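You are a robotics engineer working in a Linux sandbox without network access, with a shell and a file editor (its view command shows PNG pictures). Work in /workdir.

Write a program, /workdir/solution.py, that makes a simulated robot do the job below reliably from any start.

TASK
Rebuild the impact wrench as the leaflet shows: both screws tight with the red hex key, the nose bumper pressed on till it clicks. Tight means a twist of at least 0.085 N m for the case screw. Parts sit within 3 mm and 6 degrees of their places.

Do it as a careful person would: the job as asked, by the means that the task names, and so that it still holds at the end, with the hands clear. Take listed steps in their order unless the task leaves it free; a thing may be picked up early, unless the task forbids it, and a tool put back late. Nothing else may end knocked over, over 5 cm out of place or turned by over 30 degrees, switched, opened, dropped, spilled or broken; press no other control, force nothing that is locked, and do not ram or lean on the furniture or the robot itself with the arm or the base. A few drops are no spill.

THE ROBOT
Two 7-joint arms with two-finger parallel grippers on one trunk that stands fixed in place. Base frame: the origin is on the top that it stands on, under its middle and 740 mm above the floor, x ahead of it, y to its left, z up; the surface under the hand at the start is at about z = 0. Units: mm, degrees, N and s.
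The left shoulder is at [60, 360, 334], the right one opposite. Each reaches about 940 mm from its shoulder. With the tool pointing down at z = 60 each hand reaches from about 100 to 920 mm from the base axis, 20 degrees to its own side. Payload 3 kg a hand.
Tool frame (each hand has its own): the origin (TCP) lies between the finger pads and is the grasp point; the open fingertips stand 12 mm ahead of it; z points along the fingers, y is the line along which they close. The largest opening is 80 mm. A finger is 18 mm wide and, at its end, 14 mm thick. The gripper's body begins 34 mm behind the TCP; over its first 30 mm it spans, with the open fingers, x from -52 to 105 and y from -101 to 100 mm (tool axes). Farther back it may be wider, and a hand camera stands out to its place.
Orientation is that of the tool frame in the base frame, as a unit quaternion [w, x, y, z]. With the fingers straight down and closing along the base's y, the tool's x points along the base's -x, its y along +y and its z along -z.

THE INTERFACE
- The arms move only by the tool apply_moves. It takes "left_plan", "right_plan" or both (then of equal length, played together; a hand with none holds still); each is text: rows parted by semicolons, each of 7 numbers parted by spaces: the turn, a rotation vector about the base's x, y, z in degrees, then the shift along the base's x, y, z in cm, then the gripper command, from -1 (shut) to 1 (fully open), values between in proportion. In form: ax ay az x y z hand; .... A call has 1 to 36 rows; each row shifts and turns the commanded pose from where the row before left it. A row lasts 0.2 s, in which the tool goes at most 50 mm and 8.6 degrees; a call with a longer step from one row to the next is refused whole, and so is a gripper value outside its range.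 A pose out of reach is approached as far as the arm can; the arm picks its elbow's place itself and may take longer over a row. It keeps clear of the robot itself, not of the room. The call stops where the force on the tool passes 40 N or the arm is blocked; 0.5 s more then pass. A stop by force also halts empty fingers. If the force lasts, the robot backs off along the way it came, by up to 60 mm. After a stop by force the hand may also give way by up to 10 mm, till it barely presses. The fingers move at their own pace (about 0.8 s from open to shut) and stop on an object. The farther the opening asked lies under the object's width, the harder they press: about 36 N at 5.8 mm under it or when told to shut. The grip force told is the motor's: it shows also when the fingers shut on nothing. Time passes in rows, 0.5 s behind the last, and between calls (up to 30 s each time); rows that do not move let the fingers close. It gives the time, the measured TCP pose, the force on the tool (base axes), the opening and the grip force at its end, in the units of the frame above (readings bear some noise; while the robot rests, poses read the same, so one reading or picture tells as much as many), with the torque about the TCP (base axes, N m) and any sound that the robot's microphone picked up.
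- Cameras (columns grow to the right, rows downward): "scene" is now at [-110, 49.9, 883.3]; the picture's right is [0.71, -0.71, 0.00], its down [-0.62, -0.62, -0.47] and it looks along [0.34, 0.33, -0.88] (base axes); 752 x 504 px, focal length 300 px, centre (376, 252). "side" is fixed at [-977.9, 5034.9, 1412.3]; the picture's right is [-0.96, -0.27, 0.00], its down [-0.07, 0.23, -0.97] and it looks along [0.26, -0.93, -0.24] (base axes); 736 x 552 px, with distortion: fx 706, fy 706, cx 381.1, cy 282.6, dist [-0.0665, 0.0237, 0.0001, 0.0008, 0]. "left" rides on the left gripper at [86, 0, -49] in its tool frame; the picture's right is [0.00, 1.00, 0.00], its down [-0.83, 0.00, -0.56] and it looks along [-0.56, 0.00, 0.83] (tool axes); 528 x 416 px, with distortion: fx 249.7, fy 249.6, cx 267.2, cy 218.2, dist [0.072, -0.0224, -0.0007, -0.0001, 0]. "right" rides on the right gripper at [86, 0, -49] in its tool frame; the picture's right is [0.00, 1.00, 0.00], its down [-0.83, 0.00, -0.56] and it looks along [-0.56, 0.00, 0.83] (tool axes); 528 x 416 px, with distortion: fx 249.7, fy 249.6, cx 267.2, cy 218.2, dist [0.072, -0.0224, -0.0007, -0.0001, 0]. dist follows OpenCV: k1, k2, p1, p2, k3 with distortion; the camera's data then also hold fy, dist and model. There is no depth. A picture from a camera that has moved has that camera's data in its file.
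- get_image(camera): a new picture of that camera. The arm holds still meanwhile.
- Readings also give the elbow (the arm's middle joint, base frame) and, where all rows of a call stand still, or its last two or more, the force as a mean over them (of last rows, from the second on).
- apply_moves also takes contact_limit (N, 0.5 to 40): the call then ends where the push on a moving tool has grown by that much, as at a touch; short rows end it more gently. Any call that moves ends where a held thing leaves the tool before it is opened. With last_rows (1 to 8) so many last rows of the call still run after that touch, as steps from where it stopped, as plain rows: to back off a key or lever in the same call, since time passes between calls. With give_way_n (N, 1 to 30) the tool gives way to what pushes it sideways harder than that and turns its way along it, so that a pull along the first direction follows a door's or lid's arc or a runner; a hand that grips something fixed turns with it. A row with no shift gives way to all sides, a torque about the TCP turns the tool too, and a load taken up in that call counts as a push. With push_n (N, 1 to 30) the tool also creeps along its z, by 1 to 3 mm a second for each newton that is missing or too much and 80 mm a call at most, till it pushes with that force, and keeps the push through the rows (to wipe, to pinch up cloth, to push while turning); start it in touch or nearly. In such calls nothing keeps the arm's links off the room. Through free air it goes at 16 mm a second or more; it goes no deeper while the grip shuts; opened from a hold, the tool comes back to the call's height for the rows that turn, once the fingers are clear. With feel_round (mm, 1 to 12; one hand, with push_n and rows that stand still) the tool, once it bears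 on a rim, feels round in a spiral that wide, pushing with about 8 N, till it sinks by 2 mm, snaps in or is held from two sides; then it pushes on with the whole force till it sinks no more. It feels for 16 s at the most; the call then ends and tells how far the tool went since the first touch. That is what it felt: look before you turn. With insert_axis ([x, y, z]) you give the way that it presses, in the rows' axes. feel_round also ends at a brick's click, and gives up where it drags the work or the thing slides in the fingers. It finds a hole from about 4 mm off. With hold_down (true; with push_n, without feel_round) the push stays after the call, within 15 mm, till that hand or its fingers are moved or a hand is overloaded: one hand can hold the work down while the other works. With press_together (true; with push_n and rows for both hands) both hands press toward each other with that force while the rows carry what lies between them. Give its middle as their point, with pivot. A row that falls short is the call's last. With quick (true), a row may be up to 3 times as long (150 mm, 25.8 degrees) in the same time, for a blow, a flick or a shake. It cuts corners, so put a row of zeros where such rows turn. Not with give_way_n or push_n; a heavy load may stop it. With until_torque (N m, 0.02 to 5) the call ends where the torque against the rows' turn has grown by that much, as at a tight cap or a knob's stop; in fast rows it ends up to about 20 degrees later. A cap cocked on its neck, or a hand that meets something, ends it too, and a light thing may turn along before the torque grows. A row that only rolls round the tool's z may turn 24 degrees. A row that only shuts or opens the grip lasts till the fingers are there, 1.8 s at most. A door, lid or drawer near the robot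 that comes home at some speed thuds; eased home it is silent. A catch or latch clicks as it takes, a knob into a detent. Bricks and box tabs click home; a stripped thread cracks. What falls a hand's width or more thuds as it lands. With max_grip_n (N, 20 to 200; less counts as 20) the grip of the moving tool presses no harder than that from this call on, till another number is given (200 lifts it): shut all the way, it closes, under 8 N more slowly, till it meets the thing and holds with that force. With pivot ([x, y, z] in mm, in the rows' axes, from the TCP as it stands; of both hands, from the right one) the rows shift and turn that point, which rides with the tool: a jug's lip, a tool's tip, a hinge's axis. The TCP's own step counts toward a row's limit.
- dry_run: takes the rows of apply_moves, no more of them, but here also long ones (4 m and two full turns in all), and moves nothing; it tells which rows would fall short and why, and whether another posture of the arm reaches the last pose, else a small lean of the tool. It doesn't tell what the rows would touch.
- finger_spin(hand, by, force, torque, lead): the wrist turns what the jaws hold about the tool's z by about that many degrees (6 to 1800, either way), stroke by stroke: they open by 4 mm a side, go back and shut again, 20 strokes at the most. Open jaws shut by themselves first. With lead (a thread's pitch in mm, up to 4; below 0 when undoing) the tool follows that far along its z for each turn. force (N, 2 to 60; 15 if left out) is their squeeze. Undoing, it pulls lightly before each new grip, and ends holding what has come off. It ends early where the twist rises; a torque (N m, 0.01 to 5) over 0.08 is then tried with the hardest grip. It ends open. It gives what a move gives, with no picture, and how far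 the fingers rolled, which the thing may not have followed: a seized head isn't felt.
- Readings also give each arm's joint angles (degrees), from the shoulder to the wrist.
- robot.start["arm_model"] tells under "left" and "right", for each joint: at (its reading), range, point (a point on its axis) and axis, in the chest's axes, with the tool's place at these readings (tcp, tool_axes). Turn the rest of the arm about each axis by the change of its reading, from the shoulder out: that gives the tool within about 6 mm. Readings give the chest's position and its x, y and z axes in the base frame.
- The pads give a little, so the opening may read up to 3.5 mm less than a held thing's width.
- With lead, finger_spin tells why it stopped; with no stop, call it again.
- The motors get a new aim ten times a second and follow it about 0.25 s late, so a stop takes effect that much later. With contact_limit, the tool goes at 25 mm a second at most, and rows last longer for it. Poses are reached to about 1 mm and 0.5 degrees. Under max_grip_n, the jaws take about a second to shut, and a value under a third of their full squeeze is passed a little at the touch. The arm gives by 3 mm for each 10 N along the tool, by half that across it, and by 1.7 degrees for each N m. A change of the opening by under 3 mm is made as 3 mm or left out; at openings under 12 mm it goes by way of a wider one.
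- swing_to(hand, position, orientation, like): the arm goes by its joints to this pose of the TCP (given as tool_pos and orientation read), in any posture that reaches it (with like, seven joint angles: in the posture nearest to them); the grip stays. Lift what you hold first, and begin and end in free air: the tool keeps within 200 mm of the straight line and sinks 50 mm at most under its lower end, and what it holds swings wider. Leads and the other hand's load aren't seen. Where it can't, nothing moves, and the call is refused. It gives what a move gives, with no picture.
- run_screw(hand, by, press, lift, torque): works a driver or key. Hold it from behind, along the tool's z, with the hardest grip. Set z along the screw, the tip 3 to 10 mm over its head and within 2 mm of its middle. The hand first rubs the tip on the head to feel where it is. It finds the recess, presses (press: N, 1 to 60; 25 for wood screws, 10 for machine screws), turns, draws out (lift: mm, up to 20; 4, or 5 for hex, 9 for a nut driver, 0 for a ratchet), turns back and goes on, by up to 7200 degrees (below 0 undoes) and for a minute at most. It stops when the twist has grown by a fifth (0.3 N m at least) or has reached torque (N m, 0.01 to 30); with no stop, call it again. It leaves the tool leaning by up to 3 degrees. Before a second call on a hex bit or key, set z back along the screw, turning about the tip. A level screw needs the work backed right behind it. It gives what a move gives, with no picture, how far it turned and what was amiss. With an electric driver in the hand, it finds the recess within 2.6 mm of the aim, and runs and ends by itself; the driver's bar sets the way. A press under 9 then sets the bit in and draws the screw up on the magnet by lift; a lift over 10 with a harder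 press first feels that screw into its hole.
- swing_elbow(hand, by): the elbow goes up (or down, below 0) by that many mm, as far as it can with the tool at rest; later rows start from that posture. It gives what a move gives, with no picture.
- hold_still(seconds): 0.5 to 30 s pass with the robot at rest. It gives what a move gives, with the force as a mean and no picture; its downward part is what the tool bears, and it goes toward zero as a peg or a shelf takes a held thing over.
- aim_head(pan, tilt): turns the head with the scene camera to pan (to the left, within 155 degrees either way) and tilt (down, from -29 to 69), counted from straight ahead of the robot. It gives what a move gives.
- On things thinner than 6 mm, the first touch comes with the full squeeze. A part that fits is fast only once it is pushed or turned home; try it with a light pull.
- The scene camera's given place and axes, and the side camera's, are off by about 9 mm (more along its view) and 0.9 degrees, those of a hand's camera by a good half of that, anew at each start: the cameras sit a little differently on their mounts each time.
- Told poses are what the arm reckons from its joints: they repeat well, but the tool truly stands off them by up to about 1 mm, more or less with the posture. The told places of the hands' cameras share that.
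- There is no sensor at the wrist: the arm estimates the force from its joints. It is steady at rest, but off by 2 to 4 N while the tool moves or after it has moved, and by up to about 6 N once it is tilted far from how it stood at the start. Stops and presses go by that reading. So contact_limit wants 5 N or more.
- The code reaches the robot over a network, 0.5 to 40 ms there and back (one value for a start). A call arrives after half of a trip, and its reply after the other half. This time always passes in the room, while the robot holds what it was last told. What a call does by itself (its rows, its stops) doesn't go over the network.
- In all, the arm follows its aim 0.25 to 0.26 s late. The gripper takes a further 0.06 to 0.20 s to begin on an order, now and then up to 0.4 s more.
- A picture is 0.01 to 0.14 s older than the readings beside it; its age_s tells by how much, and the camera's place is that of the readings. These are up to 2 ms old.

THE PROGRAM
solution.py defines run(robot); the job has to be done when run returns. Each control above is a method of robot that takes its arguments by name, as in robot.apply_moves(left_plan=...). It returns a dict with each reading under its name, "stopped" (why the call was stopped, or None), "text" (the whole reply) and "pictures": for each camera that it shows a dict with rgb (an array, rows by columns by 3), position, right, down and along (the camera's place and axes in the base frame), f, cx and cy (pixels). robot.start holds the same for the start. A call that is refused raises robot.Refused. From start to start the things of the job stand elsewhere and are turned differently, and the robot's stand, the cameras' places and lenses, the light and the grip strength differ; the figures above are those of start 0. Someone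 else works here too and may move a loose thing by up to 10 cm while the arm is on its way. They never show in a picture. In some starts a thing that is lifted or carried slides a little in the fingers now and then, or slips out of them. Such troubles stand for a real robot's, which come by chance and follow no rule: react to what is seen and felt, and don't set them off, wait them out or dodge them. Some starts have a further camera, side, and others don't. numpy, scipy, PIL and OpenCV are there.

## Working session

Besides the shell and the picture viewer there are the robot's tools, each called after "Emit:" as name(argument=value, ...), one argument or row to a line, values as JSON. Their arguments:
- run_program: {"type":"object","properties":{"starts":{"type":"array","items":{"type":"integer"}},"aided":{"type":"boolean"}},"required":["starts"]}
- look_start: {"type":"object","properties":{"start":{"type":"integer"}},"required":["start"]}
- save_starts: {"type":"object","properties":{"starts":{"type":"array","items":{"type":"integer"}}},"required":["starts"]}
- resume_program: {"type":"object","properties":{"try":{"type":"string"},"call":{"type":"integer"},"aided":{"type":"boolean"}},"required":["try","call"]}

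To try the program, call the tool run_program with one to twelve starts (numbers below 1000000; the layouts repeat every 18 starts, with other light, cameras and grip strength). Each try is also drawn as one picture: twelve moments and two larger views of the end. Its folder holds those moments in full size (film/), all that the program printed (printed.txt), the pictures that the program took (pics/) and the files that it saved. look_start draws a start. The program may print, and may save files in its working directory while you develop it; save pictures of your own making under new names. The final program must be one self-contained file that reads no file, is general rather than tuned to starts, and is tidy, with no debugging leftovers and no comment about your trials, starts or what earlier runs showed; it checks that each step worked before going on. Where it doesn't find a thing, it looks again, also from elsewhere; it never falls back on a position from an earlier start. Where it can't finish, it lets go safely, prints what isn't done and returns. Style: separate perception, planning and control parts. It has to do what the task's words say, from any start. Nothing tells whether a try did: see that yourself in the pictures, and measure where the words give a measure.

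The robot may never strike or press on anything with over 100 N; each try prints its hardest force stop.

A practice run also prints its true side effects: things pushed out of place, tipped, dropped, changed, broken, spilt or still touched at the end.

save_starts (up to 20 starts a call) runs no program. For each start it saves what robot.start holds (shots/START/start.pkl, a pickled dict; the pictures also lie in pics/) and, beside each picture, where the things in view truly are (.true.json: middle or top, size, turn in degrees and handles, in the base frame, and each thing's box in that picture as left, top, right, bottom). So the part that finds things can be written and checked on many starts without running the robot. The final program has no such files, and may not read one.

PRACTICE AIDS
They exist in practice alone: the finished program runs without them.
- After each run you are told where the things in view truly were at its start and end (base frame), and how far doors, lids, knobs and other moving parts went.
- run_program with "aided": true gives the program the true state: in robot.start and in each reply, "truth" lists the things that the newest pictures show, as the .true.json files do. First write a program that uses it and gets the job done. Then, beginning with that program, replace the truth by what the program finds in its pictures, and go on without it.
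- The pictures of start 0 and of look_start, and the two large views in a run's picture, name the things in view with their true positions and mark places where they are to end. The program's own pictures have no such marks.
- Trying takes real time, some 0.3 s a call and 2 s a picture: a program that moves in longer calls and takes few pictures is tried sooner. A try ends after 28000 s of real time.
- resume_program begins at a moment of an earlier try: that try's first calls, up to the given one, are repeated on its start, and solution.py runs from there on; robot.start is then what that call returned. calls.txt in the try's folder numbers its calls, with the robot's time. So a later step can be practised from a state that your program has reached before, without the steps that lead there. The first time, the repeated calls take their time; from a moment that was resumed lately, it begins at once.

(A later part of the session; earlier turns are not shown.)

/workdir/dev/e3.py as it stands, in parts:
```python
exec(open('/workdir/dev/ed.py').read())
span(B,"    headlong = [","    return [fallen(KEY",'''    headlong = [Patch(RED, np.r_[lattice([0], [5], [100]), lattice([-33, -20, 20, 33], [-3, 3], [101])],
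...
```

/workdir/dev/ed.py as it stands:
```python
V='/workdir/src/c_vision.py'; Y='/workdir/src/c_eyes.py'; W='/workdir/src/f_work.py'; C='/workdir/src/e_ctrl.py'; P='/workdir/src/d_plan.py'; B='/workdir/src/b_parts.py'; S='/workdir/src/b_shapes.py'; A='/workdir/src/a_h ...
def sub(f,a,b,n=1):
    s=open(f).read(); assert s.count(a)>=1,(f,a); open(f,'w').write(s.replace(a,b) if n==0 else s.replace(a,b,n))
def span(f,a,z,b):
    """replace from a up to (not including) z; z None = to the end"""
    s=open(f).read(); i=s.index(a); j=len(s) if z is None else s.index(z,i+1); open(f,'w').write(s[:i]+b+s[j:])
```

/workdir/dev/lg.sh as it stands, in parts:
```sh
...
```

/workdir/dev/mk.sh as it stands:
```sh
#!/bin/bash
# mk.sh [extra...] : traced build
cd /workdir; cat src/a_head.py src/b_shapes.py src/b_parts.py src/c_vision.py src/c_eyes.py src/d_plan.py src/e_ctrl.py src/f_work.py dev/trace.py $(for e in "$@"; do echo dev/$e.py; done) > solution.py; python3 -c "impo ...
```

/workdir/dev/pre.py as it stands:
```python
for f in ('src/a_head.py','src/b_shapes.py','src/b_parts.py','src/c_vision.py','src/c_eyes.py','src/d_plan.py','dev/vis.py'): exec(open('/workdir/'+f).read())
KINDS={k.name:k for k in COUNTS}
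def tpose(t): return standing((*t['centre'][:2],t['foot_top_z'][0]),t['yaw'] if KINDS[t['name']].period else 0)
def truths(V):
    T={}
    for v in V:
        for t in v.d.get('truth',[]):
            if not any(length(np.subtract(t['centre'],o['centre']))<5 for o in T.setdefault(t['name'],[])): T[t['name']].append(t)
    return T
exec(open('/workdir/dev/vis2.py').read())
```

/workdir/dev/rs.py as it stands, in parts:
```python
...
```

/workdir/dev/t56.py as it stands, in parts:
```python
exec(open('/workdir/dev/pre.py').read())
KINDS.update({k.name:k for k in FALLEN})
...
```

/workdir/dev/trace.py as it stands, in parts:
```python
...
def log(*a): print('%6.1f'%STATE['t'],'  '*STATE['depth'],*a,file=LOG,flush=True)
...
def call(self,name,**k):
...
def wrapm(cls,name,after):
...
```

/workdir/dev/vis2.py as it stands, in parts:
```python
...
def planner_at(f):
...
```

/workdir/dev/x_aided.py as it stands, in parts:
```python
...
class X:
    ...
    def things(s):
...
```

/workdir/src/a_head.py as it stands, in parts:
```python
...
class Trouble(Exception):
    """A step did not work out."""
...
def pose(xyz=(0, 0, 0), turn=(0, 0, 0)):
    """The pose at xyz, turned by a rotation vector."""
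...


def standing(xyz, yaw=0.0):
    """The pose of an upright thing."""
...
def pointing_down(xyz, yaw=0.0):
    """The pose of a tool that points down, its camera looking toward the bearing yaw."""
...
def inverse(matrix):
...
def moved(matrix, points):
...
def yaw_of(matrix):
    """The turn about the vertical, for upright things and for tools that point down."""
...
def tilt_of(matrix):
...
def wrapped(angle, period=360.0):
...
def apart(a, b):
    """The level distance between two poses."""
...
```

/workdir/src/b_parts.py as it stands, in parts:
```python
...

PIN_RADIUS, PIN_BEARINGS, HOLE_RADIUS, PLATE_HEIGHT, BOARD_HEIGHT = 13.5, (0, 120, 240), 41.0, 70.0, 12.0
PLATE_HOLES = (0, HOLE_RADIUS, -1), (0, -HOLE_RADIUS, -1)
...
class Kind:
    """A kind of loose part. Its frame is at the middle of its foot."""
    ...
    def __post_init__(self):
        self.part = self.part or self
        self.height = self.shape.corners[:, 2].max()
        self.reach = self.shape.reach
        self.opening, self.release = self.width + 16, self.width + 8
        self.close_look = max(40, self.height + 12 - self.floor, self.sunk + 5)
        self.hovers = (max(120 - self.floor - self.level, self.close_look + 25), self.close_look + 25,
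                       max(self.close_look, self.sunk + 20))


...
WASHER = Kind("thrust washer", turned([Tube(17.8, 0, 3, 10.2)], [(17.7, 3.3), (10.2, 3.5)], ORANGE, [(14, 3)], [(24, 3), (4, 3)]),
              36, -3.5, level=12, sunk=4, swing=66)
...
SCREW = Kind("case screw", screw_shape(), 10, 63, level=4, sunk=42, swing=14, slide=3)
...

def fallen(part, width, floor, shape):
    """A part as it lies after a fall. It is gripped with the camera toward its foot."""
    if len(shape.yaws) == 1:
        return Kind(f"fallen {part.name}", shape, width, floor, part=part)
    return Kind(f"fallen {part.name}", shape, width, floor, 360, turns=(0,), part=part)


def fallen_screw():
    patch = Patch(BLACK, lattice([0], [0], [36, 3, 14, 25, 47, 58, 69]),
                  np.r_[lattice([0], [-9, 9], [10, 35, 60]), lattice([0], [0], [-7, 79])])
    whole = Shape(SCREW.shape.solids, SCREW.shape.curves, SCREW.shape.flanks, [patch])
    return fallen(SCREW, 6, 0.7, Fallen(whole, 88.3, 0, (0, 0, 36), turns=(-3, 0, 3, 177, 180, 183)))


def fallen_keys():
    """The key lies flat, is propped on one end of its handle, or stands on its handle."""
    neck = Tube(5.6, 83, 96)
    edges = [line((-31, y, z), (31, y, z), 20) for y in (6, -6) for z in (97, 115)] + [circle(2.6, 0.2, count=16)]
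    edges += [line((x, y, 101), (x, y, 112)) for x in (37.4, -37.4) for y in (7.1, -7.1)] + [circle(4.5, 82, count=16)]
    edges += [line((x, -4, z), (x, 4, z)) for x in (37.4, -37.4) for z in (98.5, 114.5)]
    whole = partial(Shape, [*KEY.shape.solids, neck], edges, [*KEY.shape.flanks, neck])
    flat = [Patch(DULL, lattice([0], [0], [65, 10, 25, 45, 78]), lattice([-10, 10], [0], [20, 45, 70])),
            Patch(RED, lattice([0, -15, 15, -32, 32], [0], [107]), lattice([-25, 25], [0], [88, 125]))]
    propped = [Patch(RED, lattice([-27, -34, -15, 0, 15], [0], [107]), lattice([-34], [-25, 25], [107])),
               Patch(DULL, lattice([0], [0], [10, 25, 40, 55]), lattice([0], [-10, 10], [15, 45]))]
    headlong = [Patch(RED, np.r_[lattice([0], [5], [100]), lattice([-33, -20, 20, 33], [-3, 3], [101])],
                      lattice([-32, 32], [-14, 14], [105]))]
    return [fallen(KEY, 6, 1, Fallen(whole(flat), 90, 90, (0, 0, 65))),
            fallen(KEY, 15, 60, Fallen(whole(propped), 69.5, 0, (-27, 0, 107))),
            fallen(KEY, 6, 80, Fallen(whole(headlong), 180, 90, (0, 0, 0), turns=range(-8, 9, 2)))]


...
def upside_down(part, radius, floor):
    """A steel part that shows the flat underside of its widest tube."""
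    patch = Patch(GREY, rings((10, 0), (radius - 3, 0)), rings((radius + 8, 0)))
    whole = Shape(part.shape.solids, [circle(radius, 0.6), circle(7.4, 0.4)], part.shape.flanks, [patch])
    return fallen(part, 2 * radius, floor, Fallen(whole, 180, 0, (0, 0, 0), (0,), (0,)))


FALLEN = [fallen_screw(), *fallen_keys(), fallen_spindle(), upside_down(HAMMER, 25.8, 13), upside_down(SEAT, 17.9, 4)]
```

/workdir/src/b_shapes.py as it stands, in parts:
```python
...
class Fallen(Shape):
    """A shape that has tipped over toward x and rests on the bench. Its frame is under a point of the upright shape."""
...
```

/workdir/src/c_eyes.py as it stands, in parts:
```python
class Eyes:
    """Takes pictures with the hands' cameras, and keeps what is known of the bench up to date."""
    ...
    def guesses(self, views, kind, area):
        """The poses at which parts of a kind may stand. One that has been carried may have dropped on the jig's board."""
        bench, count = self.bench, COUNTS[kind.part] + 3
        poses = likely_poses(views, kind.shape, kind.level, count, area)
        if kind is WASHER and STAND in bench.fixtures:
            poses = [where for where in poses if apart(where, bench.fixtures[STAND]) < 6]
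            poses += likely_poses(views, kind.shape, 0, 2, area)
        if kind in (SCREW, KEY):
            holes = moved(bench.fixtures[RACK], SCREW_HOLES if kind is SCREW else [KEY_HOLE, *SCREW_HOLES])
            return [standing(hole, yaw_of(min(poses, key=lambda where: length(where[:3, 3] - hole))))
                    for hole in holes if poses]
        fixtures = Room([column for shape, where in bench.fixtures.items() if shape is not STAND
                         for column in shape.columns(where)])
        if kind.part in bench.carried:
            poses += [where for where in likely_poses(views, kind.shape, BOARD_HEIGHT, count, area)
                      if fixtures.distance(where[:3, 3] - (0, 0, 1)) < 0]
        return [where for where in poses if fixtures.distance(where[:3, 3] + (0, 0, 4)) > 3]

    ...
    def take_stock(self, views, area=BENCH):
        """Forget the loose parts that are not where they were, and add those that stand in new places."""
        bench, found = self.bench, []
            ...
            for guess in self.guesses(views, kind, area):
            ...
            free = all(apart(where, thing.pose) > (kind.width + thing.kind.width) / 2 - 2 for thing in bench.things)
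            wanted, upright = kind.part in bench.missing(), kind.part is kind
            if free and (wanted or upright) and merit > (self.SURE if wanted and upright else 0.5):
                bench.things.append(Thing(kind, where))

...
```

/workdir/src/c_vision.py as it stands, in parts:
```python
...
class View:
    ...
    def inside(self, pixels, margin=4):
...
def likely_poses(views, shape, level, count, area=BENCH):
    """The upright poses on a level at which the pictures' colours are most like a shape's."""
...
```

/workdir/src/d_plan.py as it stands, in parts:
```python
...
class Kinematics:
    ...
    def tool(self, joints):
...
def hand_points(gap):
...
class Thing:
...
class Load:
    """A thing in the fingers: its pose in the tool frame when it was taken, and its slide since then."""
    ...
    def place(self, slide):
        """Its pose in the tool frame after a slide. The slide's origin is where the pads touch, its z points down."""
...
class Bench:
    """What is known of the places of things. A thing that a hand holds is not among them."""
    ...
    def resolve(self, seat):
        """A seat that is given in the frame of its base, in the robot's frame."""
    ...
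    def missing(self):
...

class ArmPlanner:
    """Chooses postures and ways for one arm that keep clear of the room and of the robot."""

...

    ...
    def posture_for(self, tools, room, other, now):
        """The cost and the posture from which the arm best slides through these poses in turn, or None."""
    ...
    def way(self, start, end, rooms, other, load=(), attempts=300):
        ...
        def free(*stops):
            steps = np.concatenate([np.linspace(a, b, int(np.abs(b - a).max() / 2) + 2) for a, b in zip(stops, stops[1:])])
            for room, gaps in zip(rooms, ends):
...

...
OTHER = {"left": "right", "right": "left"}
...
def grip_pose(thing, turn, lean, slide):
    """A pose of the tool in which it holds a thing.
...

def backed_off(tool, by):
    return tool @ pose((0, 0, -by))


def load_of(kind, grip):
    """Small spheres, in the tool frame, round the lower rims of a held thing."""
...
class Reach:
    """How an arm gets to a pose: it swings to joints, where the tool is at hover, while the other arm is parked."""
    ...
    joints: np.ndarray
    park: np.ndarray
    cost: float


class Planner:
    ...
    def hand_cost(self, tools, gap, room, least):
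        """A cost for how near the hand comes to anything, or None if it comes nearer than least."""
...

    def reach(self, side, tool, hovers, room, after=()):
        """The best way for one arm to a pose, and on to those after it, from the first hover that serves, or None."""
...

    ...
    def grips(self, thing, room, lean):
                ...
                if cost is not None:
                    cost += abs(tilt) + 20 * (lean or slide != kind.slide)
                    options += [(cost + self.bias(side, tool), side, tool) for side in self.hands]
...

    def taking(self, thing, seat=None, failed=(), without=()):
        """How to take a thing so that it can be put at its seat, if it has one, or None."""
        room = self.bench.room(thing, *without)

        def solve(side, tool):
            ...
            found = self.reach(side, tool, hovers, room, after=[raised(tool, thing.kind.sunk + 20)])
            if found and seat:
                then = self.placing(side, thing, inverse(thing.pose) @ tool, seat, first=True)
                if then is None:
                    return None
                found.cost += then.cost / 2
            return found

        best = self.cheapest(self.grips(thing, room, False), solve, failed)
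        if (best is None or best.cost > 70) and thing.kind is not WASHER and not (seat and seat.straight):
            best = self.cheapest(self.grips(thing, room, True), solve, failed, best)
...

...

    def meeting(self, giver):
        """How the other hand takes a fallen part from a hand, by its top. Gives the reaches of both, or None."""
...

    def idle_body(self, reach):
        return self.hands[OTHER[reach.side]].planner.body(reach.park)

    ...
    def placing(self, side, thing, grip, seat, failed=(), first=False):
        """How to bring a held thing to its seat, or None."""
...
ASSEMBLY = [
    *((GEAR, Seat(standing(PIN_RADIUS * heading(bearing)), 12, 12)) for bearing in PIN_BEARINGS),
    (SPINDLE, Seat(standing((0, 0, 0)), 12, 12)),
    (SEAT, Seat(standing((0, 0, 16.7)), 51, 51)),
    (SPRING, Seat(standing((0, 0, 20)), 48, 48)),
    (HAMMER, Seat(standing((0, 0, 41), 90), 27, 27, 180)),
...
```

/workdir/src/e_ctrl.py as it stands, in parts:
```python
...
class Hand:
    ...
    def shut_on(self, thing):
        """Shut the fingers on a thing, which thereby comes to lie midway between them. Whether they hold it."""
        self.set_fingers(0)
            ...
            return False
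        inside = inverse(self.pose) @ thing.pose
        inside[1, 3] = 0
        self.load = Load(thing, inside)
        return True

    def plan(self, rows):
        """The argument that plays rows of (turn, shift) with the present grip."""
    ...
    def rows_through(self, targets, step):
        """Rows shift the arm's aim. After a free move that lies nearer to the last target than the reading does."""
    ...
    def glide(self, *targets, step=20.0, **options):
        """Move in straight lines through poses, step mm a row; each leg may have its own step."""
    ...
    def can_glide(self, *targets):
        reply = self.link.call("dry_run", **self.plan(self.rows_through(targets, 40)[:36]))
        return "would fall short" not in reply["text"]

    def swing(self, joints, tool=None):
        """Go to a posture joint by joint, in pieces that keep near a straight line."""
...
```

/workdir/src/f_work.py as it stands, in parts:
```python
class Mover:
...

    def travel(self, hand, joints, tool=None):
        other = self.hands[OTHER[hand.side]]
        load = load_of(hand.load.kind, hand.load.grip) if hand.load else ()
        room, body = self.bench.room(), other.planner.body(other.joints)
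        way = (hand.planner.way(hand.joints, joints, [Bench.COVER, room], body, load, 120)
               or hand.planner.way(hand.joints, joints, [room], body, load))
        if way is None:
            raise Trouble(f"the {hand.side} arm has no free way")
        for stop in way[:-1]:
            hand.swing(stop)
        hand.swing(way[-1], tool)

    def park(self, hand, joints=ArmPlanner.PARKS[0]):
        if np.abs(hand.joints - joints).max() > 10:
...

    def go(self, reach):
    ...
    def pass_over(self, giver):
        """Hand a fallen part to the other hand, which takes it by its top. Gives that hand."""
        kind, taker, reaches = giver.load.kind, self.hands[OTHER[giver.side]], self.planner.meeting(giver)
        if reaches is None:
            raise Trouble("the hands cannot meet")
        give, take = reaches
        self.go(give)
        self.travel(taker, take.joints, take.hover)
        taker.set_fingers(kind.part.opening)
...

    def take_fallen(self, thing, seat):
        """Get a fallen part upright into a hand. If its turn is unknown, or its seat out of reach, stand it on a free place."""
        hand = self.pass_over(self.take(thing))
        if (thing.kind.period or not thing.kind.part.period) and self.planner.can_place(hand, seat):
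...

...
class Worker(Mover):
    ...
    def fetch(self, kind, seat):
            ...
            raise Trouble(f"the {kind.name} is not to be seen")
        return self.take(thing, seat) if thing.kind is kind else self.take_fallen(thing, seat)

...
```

```bash
cd /workdir && cp -r src dev/src_v5 && cat > dev/e4.py <<'E'
exec(open('/workdir/dev/ed.py').read())
span(W,"    def travel(self, hand","    def park(",'''    def travel(self, hand, joints, tool=None):
        """Take an arm to a posture. Where it can, it carries its load there upright and slowly."""
        way = self.planner.way(hand, joints)
        level = hand.load and self.planner.level_way(hand, way)
        if level and hand.can_glide(*level):
            if hand.glide(*level, step=30)["stopped"]:
                raise Trouble(f"the {hand.side} arm was stopped on its way")
            way = self.planner.way(hand, joints)
        for stop in way[:-1]:
            hand.swing(stop)
        hand.swing(way[-1], tool)

''')
sub(P,"    def reach(self, side, tool, hovers",'''    def way(self, hand, joints):
        """The postures through which an arm gets to a posture, if possible high above all loose things."""
        other = self.hands[OTHER[hand.side]]
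        load = load_of(hand.load.kind, hand.load.grip) if hand.load else ()
        room, body = self.bench.room(), other.planner.body(other.joints)
        way = (hand.planner.way(hand.joints, joints, [Bench.COVER, room], body, load, 120)
               or hand.planner.way(hand.joints, joints, [room], body, load))
        if way is None:
            raise Trouble(f"the {hand.side} arm has no free way")
        return way

    def level_way(self, hand, way):
        """Poses of the tool along a way, turned so that the held thing stays upright, or None if that won't do."""
        grip = hand.load.grip
        places = [hand.kinematics.tool(joints) @ inverse(grip) for joints in steps_through([hand.joints, *way], 15)]
        tilts = [tilt_of(place) for place in places]
        if max(tilts) > 75 or max(tilts[0], tilts[-1]) > 15:
            return None
        yaws = [np.degrees(np.arctan2(place[1, 0] - place[0, 1], place[0, 0] + place[1, 1])) for place in places]
        tools = [standing(place[:3, 3], yaw) @ grip for place, yaw in zip(places[1:], yaws[1:])]
        return None if self.hand_cost(tools, hand.gap, self.bench.room(), 8) is None else tools

    def reach(self, side, tool, hovers''')
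sub(P,"np.concatenate([np.linspace(a, b, int(np.abs(b - a).max() / 2) + 2) for a, b in zip(stops, stops[1:])])","steps_through(stops, 2)")
sub(P,"class ArmPlanner:",'''def steps_through(stops, step):
    """Postures on the straight lines through these, at most step degrees apart."""
    legs = [np.linspace(a, b, int(np.abs(b - a).max() / step) + 2)[1:] for a, b in zip(stops, stops[1:])]
    return np.concatenate([stops[:1], *legs])


class ArmPlanner:''')
sub(C,'''        reply = self.link.call("dry_run", **self.plan(self.rows_through(targets, 40)[:36]))
''','''        rows = np.array(self.rows_through(targets, 40))
        rows = [some.sum(0) for some in np.array_split(rows, min(36, len(rows)))]
        reply = self.link.call("dry_run", **self.plan(rows))
''')
open(T,'a').write('''
wrapm(Planner,'level_way',lambda r,p,hand,way:log('LEVEL',r and len(r),len(way),'dq%.0f'%np.abs(way[-1]-hand.joints).max()))
wrapm(Planner,'way',lambda r,p,hand,joints:hand.load and log('WAY',len(r),(joints-hand.joints).round()))
''')
E
python3 dev/e4.py; grep -n "steps_through(stops, 2)" src/d_plan.py; bash dev/mk.sh x_slip
```

```text
361:            steps = steps_through(stops, 2)
```

Emit:
run_program(
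  starts=[63,66],
  aided=true,
)

```text
start 63: the program ran to its end; ended at 621 s after 417 calls; force stops 0; side effects: none; picture: runs/038_start63/film.png
truly, at the start (base frame, mm): planet gear middle [403.0, 47.0, 5.0], turned -4.0 degrees; planet gear middle [372.0, 221.0, 5.0], turned -35.0 degrees; planet gear middle [491.0, 53.0, 5.0], turned 37.0 degrees; ring gear spindle middle [149.0, -251.0, 34.0], turned -38.0 degrees; spring seat middle [166.0, 53.0, 6.0], turned 146.0 degrees; hammer spring middle [83.0, 73.0, 11.0], turned -110.0 degrees; striking hammer middle [262.0, 212.0, 13.0], turned -115.0 degrees; square drive anvil middle [158.0, 281.0, 25.0], turned 173.0 degrees; thrust washer middle [290.0, -225.0, 14.0], turned -90.0 degrees; hammer case middle [166.0, -116.0, 46.0], turned -122.0 degrees; case screw middle [225.0, -285.0, 40.0], turned -90.0 degrees; case screw middle [225.0, -335.0, 40.0], turned -90.0 degrees; nose bumper middle [412.0, -257.0, 6.0], turned 42.0 degrees; leaflet middle [663.0, -81.0, 133.0], turned -95.0 degrees; red hex key middle [225.0, -410.0, 62.0], turned 0.0 degrees
truly, at the end (base frame, mm): planet gear middle [299.0, -100.0, 75.0], turned -48.0 degrees; ring gear spindle middle [284.0, -101.0, 104.0], turned -29.0 degrees; spring seat middle [284.0, -101.0, 92.0], turned 100.0 degrees; hammer spring middle [283.0, -100.0, 100.0], turned -170.0 degrees; striking hammer middle [285.0, -101.0, 125.0], turned 91.0 degrees; square drive anvil middle [284.0, -101.0, 155.0], turned -89.0 degrees; thrust washer middle [284.0, -101.0, 140.0], turned 60.0 degrees; hammer case middle [284.0, -101.0, 116.0], turned -90.0 degrees; case screw middle [196.0, -26.0, 4.0], turned -35.0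 degrees; case screw middle [225.0, -335.0, 40.0], turned -90.0 degrees; nose bumper middle [412.0, -257.0, 6.0], turned 42.0 degrees
t202 #139 Gone the ring gear spindle does not stay where it is meant to be
t389 #251 Gone the striking hammer does not stay where it is meant to be
t460 #297 Trouble the left arm cannot go that way: it found no way there; nothing moved
t464 #302 Trouble the left arm cannot go that way: it found no way there; nothing moved
t614 #410 Gone the case screw does not stay where it is meant to be
t617 #413 Trouble there is no room for the hand round the fallen case screw
t617 #413 Trouble there is no room for the hand round the fallen case screw
t617 #413 Trouble there is no room for the hand round the fallen case screw
t617 #413 Trouble there is no room for the hand round the fallen case screw
t617 #413 Trouble there is no room for the hand round the fallen case screw
t617 #413 Trouble there is no room for the hand round the fallen case screw
t617 #413 Trouble there is no room for the hand round the fallen case screw
t617 #413 Trouble there is no room for the hand round the fallen case screw
Stopped because there is no room for the hand round the fallen case screw. Not done: fit a case screw; fit a case screw; tighten a case screw; tighten a case screw; put the key back; press the nose bumper on.

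start 66: the program ran to its end; ended at 1835 s after 1048 calls; force stops 0; side effects: none; picture: runs/038_start66/film.png
truly, at the start (base frame, mm): planet gear middle [371.0, -75.0, 5.0], turned 157.0 degrees; planet gear middle [350.0, -134.0, 5.0], turned 44.0 degrees; planet gear middle [375.0, 148.0, 5.0], turned 106.0 degrees; ring gear spindle middle [198.0, -78.0, 34.0], turned 4.0 degrees; spring seat middle [293.0, 128.0, 6.0], turned -9.0 degrees; hammer spring middle [219.0, 326.0, 11.0], turned 53.0 degrees; striking hammer middle [380.0, 234.0, 13.0], turned -13.0 degrees; square drive anvil middle [214.0, 97.0, 25.0], turned -147.0 degrees; thrust washer middle [290.0, -125.0, 14.0], turned -90.0 degrees; hammer case middle [468.0, -111.0, 46.0], turned -143.0 degrees; case screw middle [225.0, -185.0, 40.0], turned -90.0 degrees; case screw middle [225.0, -235.0, 40.0], turned -90.0 degrees; nose bumper middle [96.0, 60.0, 6.0], turned 1.0 degrees; leaflet middle [657.0, -7.0, 133.0], turned -95.0 degrees; red hex key middle [225.0, -310.0, 62.0], turned 0.0 degrees
truly, at the end (base frame, mm): planet gear middle [299.0, 0.0, 75.0], turned -143.0 degrees; planet gear middle [278.0, 11.0, 75.0], turned 29.0 degrees; planet gear middle [278.0, -11.0, 75.0], turned -159.0 degrees; ring gear spindle middle [284.0, -1.0, 104.0], turned -110.0 degrees; spring seat middle [284.0, -1.0, 92.0], turned -113.0 degrees; hammer spring middle [285.0, -1.0, 100.0], turned 9.0 degrees; striking hammer middle [284.0, -1.0, 125.0], turned -90.0 degrees; square drive anvil middle [284.0, -1.0, 155.0], turned -90.0 degrees; thrust washer middle [285.0, -1.0, 140.0], turned -29.0 degrees; hammer case middle [285.0, 0.0, 116.0], turned 91.0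 degrees; case screw middle [285.0, 41.0, 100.0], turned 93.0 degrees; case screw middle [285.0, -41.0, 100.0], turned 57.0 degrees; nose bumper middle [285.0, 0.0, 154.0], turned -67.0 degrees; red hex key middle [224.0, -308.0, 62.0], turned 0.0 degrees; leaflet middle [657.0, -7.0, 133.0], turned -95.0 degrees
t217 #157 Gone the ring gear spindle does not stay where it is meant to be
t235 #168 Trouble the right arm cannot go that way: it found no way there; nothing moved
t253 #182 Trouble the left arm cannot go that way: it found no way there; nothing moved
t435 #323 Gone the striking hammer does not stay where it is meant to be
t618 #462 Gone the case screw does not stay where it is meant to be
t673 #503 Trouble the hands cannot meet
t694 #528 Trouble the hands cannot meet
t716 #553 Trouble the hands cannot meet
t738 #578 Trouble the hands cannot meet
t738 #578 Trouble could not bring the fallen case screw to its place
t742 #580 Gone the fallen case screw does not stay where it is meant to be
t758 #596 Trouble the hands cannot meet
t781 #622 Gone the fallen case screw does not stay where it is meant to be
t887 #689 Gone the red hex key does not stay where it is meant to be
```

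```bash
cd /workdir && grep -h -A3 "LEVEL" runs/038_start6[36]/log.txt | awk '/LEVEL/{l=$3" "$4" "$5; s=0} /dry/{s=1; print "SHORT",l} /WAY/{ if(!s && l!="") {gsub(/.*WAY/,""); print "ok",l,$0}; l=""} /LEVEL None/{print "none",l; l=""}' | awk '{c[$1]++; if($1=="ok" && NR%4==0) print} END{for(k in c) print k,c[k]}' | head -40; bash dev/lg.sh 038_start66 618 676 170 | grep -v "measure\|#" | head -24; python3 dev/rs.py 038 | tail -30 | cut -c1-200
```

```text
ok 8 2 dq100  2 [  2.   3.  -2.  -7.  28.  12. -26.]
ok 3 2 dq30  1 [-9.  1. 10. -0.  4.  1. -3.]
ok 13 3 dq155  2 [-41.  -1.  41.  -0.  -5.   0.   4.]
ok 4 2 dq41  2 [ 42.  -2. -41.   0.  11.  -0.  -8.]
ok 3 1 dq39  1 [ 5. -0. -5.  0. -1. -0.  0.]
ok 6 2 dq63  2 [ 28.   1. -29.  -0.  -6.   0.   4.]
ok 6 3 dq47  1 [ 3.  0. -4. -0. -1.  0.  0.]
ok 1 1 dq11  1 [ 10.  -0. -10.   1.  -1.   1.   3.]
ok 1 1 dq7  1 [ 7.  0. -7. -0.  2.  1. -1.]
ok 5 1 dq69  1 [ 20.   4. -18.   1. -11.  -2.   9.]
ok 10 1 dq139  1 [ 18.   1. -18.   0.  -5.  -0.   4.]
ok 1 1 dq9  1 [ 10.   0. -10.  -0.  -3.   0.   2.]
none 9
SHORT 1
ok 45
618 !! insert Gone('the case screw does not stay where it is meant to be')
618 > search <306 223.6 194.4 y0 t33.6>
620 STOCK + screw<547.4 216.5 0 y140.9 t0> 
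620 > fit case screw seat<41 0 -1 y0 t0>
620 > grasp screw<226.8 -234.7 4 y0 t0> Reach(left <226.8 -231.7 79 y-90 t0> hover72 c52 q[75 25 -1 113 0 42 -16.])
626 M case screw m0.69 [-1.6 -0.4 0 0 0 0 ] err[0.2 -0.1 -0.1] yaw0 tilt0
627 M case screw m0.70 [0 0.4 0 0 0 0 ] err[0.3 0.3 -0.1] yaw0 tilt0
634 WAY 1 [77 -87 -75 22 -62 37 -147.]
634 LEVEL 10 1 dq147
640 WAY 1 [80 -56 -66 -6 -60 34 43.]
644 grip m0.64 [-0.2 0.4 0.2 -0.3 -0.6 0 ] err[-0.2 0.3 -0.2] yaw0 tilt0
644 M hammer case m0.65 [-0.7 0.3 -0.5 0 0 -0.9] err[-0.2 0.1 -1 ] yaw0 tilt0
646 grip m0.67 [0 0.4 0.1 -0.4 -0.1 0 ] err[0.5 0.3 0.4] yaw0 tilt1
646 M hammer case m0.66 [-0.6 0.3 -0.2 0 0 -0.8] err[-0.1 0 -0.7] yaw0 tilt0
647 MISS screw l 0.75 tool -0.69 0.29 grip -0.69 -0.55 tilt 0
657 M case screw m0.53 [0.2 -1.2 -0.2 0.6 0 0 ] err[-0.2 -1.4 -0.3] yaw0 tilt0
657 > fit case screw seat<-41 0 -1 y0 t0>
657 > grasp screw<547.4 216.5 0 y140.9 t0> Reach(left <539.5 223 15.5 y140.9 t45> hover119 c106 q[4 7 5 153 133 29 20.])
665 M fixture m0.80 [0.4 -2 0 0 0 0.3] <547.9 214.6 0 y141.2 t0>
666 M fixture m0.76 [-0.4 0.2 0 0 0 0 ] <547.4 214.7 0 y141.2 t0>
672 > pass_over left
672 !! pass_over Trouble('the hands cannot meet')
672 > put left seat<547.4 214.7 0 y141.2 t0>
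672 WAY 1 [10 3 -11 -1 3 3 -2.]
start66 | | 0.8/824.0/t1 0.3/161.0NR/t1 0.7/287.0T/t3 4.0/5.0T/t2 | 1.5/0.0NR/t2 1.0/0.0NR/t2 1.3/61.0NR/t2 0.9/364.0/t3 1.9/424.0/t4 1.9/454.0/t4 1.8/15.0T/t4 1.3/0.0T/t3
```

```bash
cd /workdir && cat > dev/e5.py <<'E'
exec(open('/workdir/dev/ed.py').read())
sub(P,'''            if found and seat:
                then = self.placing(side, thing, inverse(thing.pose) @ tool, seat, first=True)
                if then is None:
                    return None
                found.cost += then.cost / 2
            return found
''','''            if found and seat:
                grip = inverse(thing.pose) @ tool
                then = self.meeting(side, thing.kind, grip) if thing.kind.fallen else self.placing(side, thing, grip, seat, first=True)
                if then is None:
                    return None
                found.cost += then.cost / 2
            return found
''')
sub(P,'"""How to take a thing so that it can be put at its seat, if it has one, or None."""','"""How to take a thing so that it can be got to its seat, if it has one, or None."""')
span(P,"    def meeting(self, giver):","    def idle_body",'''    def meeting(self, side, kind, grip):
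        """How a hand offers a fallen part to the other, which takes it by its top, or None."""
        part, giver, taker, room = kind.part, self.hands[side], self.hands[OTHER[side]], self.bench.room()
        held = inverse(kind.shape.rest) @ grip
        giving = KDTree(moved(held, hand_points(kind.opening)))
        grips = [grip_pose(Thing(part, np.eye(4)), turn, 0, part.slide) for turn in part.turns or range(0, 360, 15)]
        gaps = [giving.query(moved(each, hand_points(part.opening)))[0].min() for each in grips]
        if max(gaps) < 2:
            return None
        bearing, offers = 90 if side == "left" else -90, []
        for x, tilt, roll in product((380, 480), (20, 45, 70, 90), range(0, 360, 45)):
            tool = pointing_down((x, 0, 300), bearing) @ pose(turn=(0, -tilt, 0)) @ pose(turn=(0, 0, roll))
            offer = tool @ inverse(grips[np.argmax(gaps)]) @ held
            if offer[2, 2] > 0.2 or offer[1, 2] * bearing > 0:
                continue
            give, hover = self.reach(side, offer, [offer], room, [backed_off(offer, 90)]), backed_off(tool, 110)
            take = give and taker.planner.posture_for([hover, tool], room, giver.planner.body(give.joints, False), give.park)
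            if take:
                partner = Reach(taker.side, tool, hover, take[1], give.joints, take[0])
                offers.append(replace(give, cost=give.cost + partner.cost, partner=partner))
        return min(offers, key=lambda offer: offer.cost, default=None)

''')
sub(P,"    park: np.ndarray\n    cost: float\n",'    park: np.ndarray\n    cost: float\n    partner: "Reach" = None     # how the other arm then comes to meet it\n')
sub(W,'''        kind, taker, reaches = giver.load.kind, self.hands[OTHER[giver.side]], self.planner.meeting(giver)
        if reaches is None:
            raise Trouble("the hands cannot meet")
        give, take = reaches
        self.go(give)
''','''        kind, taker = giver.load.kind, self.hands[OTHER[giver.side]]
        give = self.planner.meeting(giver.side, kind, giver.load.grip)
        if give is None:
            raise Trouble("the hands cannot meet")
        take = give.partner
        self.go(give)
''')
sub(W,"hand = self.pass_over(self.take(thing))","hand = self.pass_over(self.take(thing, seat))")
sub(W,"return self.take(thing, seat) if thing.kind is kind else self.take_fallen(thing, seat)","return self.take_fallen(thing, seat) if thing.kind.fallen else self.take(thing, seat)")
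sub(B,"        self.part = self.part or self\n","        self.fallen, self.part = self.part is not None, self.part or self\n")
sub(B,"turns=(0,), part=part)","turns=(0, 180), part=part)")
sub(B,'"""A part as it lies after a fall. It is gripped with the camera toward its foot."""','"""A part as it lies after a fall. Unless it is round from above, it is gripped with the fingers across it."""')
sub(Y,'''            wanted, upright = kind.part in bench.missing(), kind.part is kind
            if free and (wanted or upright) and merit > (self.SURE if wanted and upright else 0.5):''','''            wanted = kind.part in bench.missing()
            if free and (wanted or not kind.fallen) and merit > (self.SURE if wanted and not kind.fallen else 0.5):''')
sub(P,"thing.kind is not WASHER and not (seat and seat.straight)","thing.kind is not WASHER and (thing.kind.fallen or not (seat and seat.straight))")
E
python3 dev/e5.py; echo "KINDS.update({k.name:k for k in FALLEN[::-1]})" >> dev/pre.py; cat > dev/t57.py <<'E'
exec(open('/workdir/dev/pre.py').read())
for f in (sorted(glob.glob('runs/038_start63/*.pkl'))[-1], sorted(glob.glob('runs/038_start66/046[3-6]*.pkl'))[0].replace('.pkl','')[:-7]):
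  if 'start66' in f: f=[x for x in sorted(glob.glob('runs/038_start66/04[6-9]*find_screw.pkl'))][-1]
  P,B,v,H=planner_at(f)
  if not any(t.kind.fallen for t in B.things): P2=v; E=Eyes(None,B); B.carried.add(SCREW); E.take_stock([v])
  th=[t for t in B.things if t.kind.fallen][0]; print(th.pose[:3,3].round(),yaw_of(th.pose))
  for seat in (B.resolve(ASSEMBLY[-1][1]),None):
    t0=time.time(); r=P.taking(th,seat); print(r and (r.side,round(r.cost),round(yaw_of(r.tool)),round(tilt_of(r.tool))),'%.1fs'%(time.time()-t0))
  print(len(P.grips(th,B.room(th),False)),len(P.grips(th,B.room(th),True)))
E
python3 dev/t57.py
```

```text
[196. -27.  -0.] 57.090751897238874
None 0.1s
None 0.1s
0 0
[548. 215.   0.] 141.19478173660056
('left', 129, -39, 166) 3.7s
('left', 77, -39, 153) 0.1s
0 10
```

```bash
cd /workdir && cat > dev/e6.py <<'E'
exec(open('/workdir/dev/ed.py').read())
sub(P,'''def backed_off(tool, by):''','''def settled(thing, tool):
    """The pose of the tool in a thing's frame once the shut fingers have centred it, and lined it up if it is long."""
    grip = inverse(thing.pose) @ tool
    if thing.kind.turns:
        grip = standing((0, 0, 0), -wrapped(yaw_of(grip), 180)) @ grip
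    return grip @ pose((0, inverse(grip)[1, 3], 0))


def backed_off(tool, by):''')
sub(P,"                grip = inverse(thing.pose) @ tool\n                then","                grip = settled(thing, tool)\n                then")
sub(P,"cost += abs(tilt) + 20 * (lean or slide != kind.slide)","cost += abs(tilt) + 20 * (lean or slide != kind.slide) + abs(wrapped(turn, 180)) * bool(kind.turns)")
sub(C,'''        inside = inverse(self.pose) @ thing.pose
        inside[1, 3] = 0
        self.load = Load(thing, inside)
''','''        self.load = Load(thing, inverse(settled(thing, self.pose)))
''')
sub(C,'"""Shut the fingers on a thing, which thereby comes to lie midway between them. Whether they hold it."""','"""Shut the fingers on a thing. Whether they hold it."""')
span(B,"def fallen(part","def fallen_screw",'''def fallen(part, width, floor, shape, turns=(0, 180)):
    """The kind of a part as it lies after a fall."""
    return Kind(f"fallen {part.name}", shape, width, floor, 360 * bool(turns), turns=turns, part=part)


''')
sub(B,"turns=(-3, 0, 3, 177, 180, 183)))","turns=(-3, 0, 3, 177, 180, 183)), ASKEW)")
sub(B,"Fallen(whole(flat), 90, 90, (0, 0, 65)))","Fallen(whole(flat), 90, 90, (0, 0, 65)), ASKEW)")
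sub(B,"(0,), (0,)))","(0,), (0,)), ())")
sub(B,"FALLEN = [","# The fingers turn a thin rod into line as they shut, so it can also be gripped askew.\nASKEW = (0, 180, 22, -22, 158, -158, 45, -45, 135, -135)\nFALLEN = [")
sub(B,"self.opening, self.release = self.width + 16, self.width + 8","self.opening, self.release = self.width + (28 if len(self.turns) > 2 else 16), self.width + 8")
sub(B,"PIN_RADIUS, PIN_BEARINGS, HOLE_RADIUS, PLATE_HEIGHT, BOARD_HEIGHT = 13.5, (0, 120, 240), 41.0, 70.0, 12.0","PIN_RADIUS, PIN_BEARINGS, HOLE_RADIUS = 13.5, (0, 120, 240), 41.0\nPLATE_HEIGHT, BOARD_HEIGHT, RACK_HEIGHT = 70.0, 12.0, 46.0")
sub(Y,'''        if kind.part in bench.carried:
            poses += [where for where in likely_poses(views, kind.shape, BOARD_HEIGHT, count, area)
''','''        for level in (BOARD_HEIGHT, RACK_HEIGHT) if kind.part in bench.carried else ():
            poses += [where for where in likely_poses(views, kind.shape, level, count, area)
''')
sub(Y,"may have dropped on the jig's board.","may have dropped on a fixture.")
E
python3 dev/e6.py; python3 dev/t57.py; grep -n "def yaw_of" -A3 src/a_head.py
```

```text
[196. -27.  -0.] 57.090751897238874
('left', 96, -168, 180) 16.1s
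('right', 83, -168, 180) 0.8s
16 48
[548. 215.   0.] 141.19478173660056
('left', 121, -61, 172) 12.1s
('left', 77, -39, 153) 0.3s
0 42
78:def yaw_of(matrix):
79-    """The turn about the vertical, for upright things and for tools that point down."""
80-    return float(np.degrees(np.arctan2(-matrix[0, 1], matrix[1, 1])))
81-
```

```bash
cd /workdir && for r in 038_start63 038_start66; do grep -B7 "cannot go that way" runs/$r/log.txt | grep -v "!!\|measure" | cut -c1-170 | sed 's/  */ /g' | head -14; echo; done
```

```text
 456.8 #293 swing r <192.6 260.7 159.9 y150.1 t4.4> F [ 1.3 -0.5 1. ] gap 59.8 dq0 
 456.8 > find right anvil<156.4 281.7 -0.0 y172.9 t0.0>
 456.8 < find True
 456.8 #295 swing_to REFUSED it found no way there; nothing moved
 459.6 #296 swing l <136.1 904.4 364.8 y17.4 t21.7> F [ 1.2 0.1 -0.9] gap 79.9 dq1 
 459.6 #297 swing_to REFUSED it found no way there; nothing moved
--
 462.3 #298 swing l <145.4 903.9 317.9 y17.5 t23.1> F [ 1.3 0.7 -0.4] gap 79.9 dq2 
 463.7 #299 swing r <177.9 244.7 159.6 y119.9 t4.2> F [ 1.4 -0.4 0.9] gap 59.8 dq0 
 463.7 > find right anvil<157.0 281.6 -0.0 y173.2 t0.0>
 463.7 < find True
 463.7 #301 swing_to REFUSED it found no way there; nothing moved
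 463.7 #302 swing_to REFUSED it found no way there; nothing moved

 228.8 #162 swing r <589.6 -423.5 508.6 y101.9 t17.5> F [-0.6 -1.5 -1.9] gap 80.1 dq2 
 231.5 #163 swing r <229.5 156.5 510.9 y-132.6 t19.9> F [-0.3 -0.6 -1.3] gap 80.1 dq1 
 231.5 #164 swing_to REFUSED it found no way there; nothing moved
 234.0 #165 swing r <278.8 324.4 307.4 y-130.3 t30.0> F [ 0.4 1. -0.5] gap 80.1 dq2 
 234.0 #166 swing_to REFUSED it found no way there; nothing moved
 235.2 #167 swing r <279.2 363.5 191.6 y-126.3 t36.8> F [ 1.2 -0.4 -1.6] gap 80.1 dq5 
 235.2 #168 swing_to REFUSED it found no way there; nothing moved
--
 250.7 #176 swing l <414.6 332.0 108.3 y-115.5 t37.9> F [0.8 2. 0.5] gap 79.8 dq4 
 250.7 #177 swing_to REFUSED it found no way there; nothing moved
 251.7 #178 swing l <336.4 348.4 74.2 y-117.5 t39.9> F [-0.5 1.7 0.1] gap 79.8 dq15 
 251.7 #179 swing_to REFUSED it found no way there; nothing moved
 252.7 #180 swing l <299.9 366.5 66.6 y-118.2 t41.9> F [0.4 2. 0. ] gap 79.8 dq15 
 252.7 #181 swing_to REFUSED it found no way there; nothing moved
```

```bash
cd /workdir && bash dev/mk.sh && cp -r src dev/src_v6
```

```text
(no output)
```

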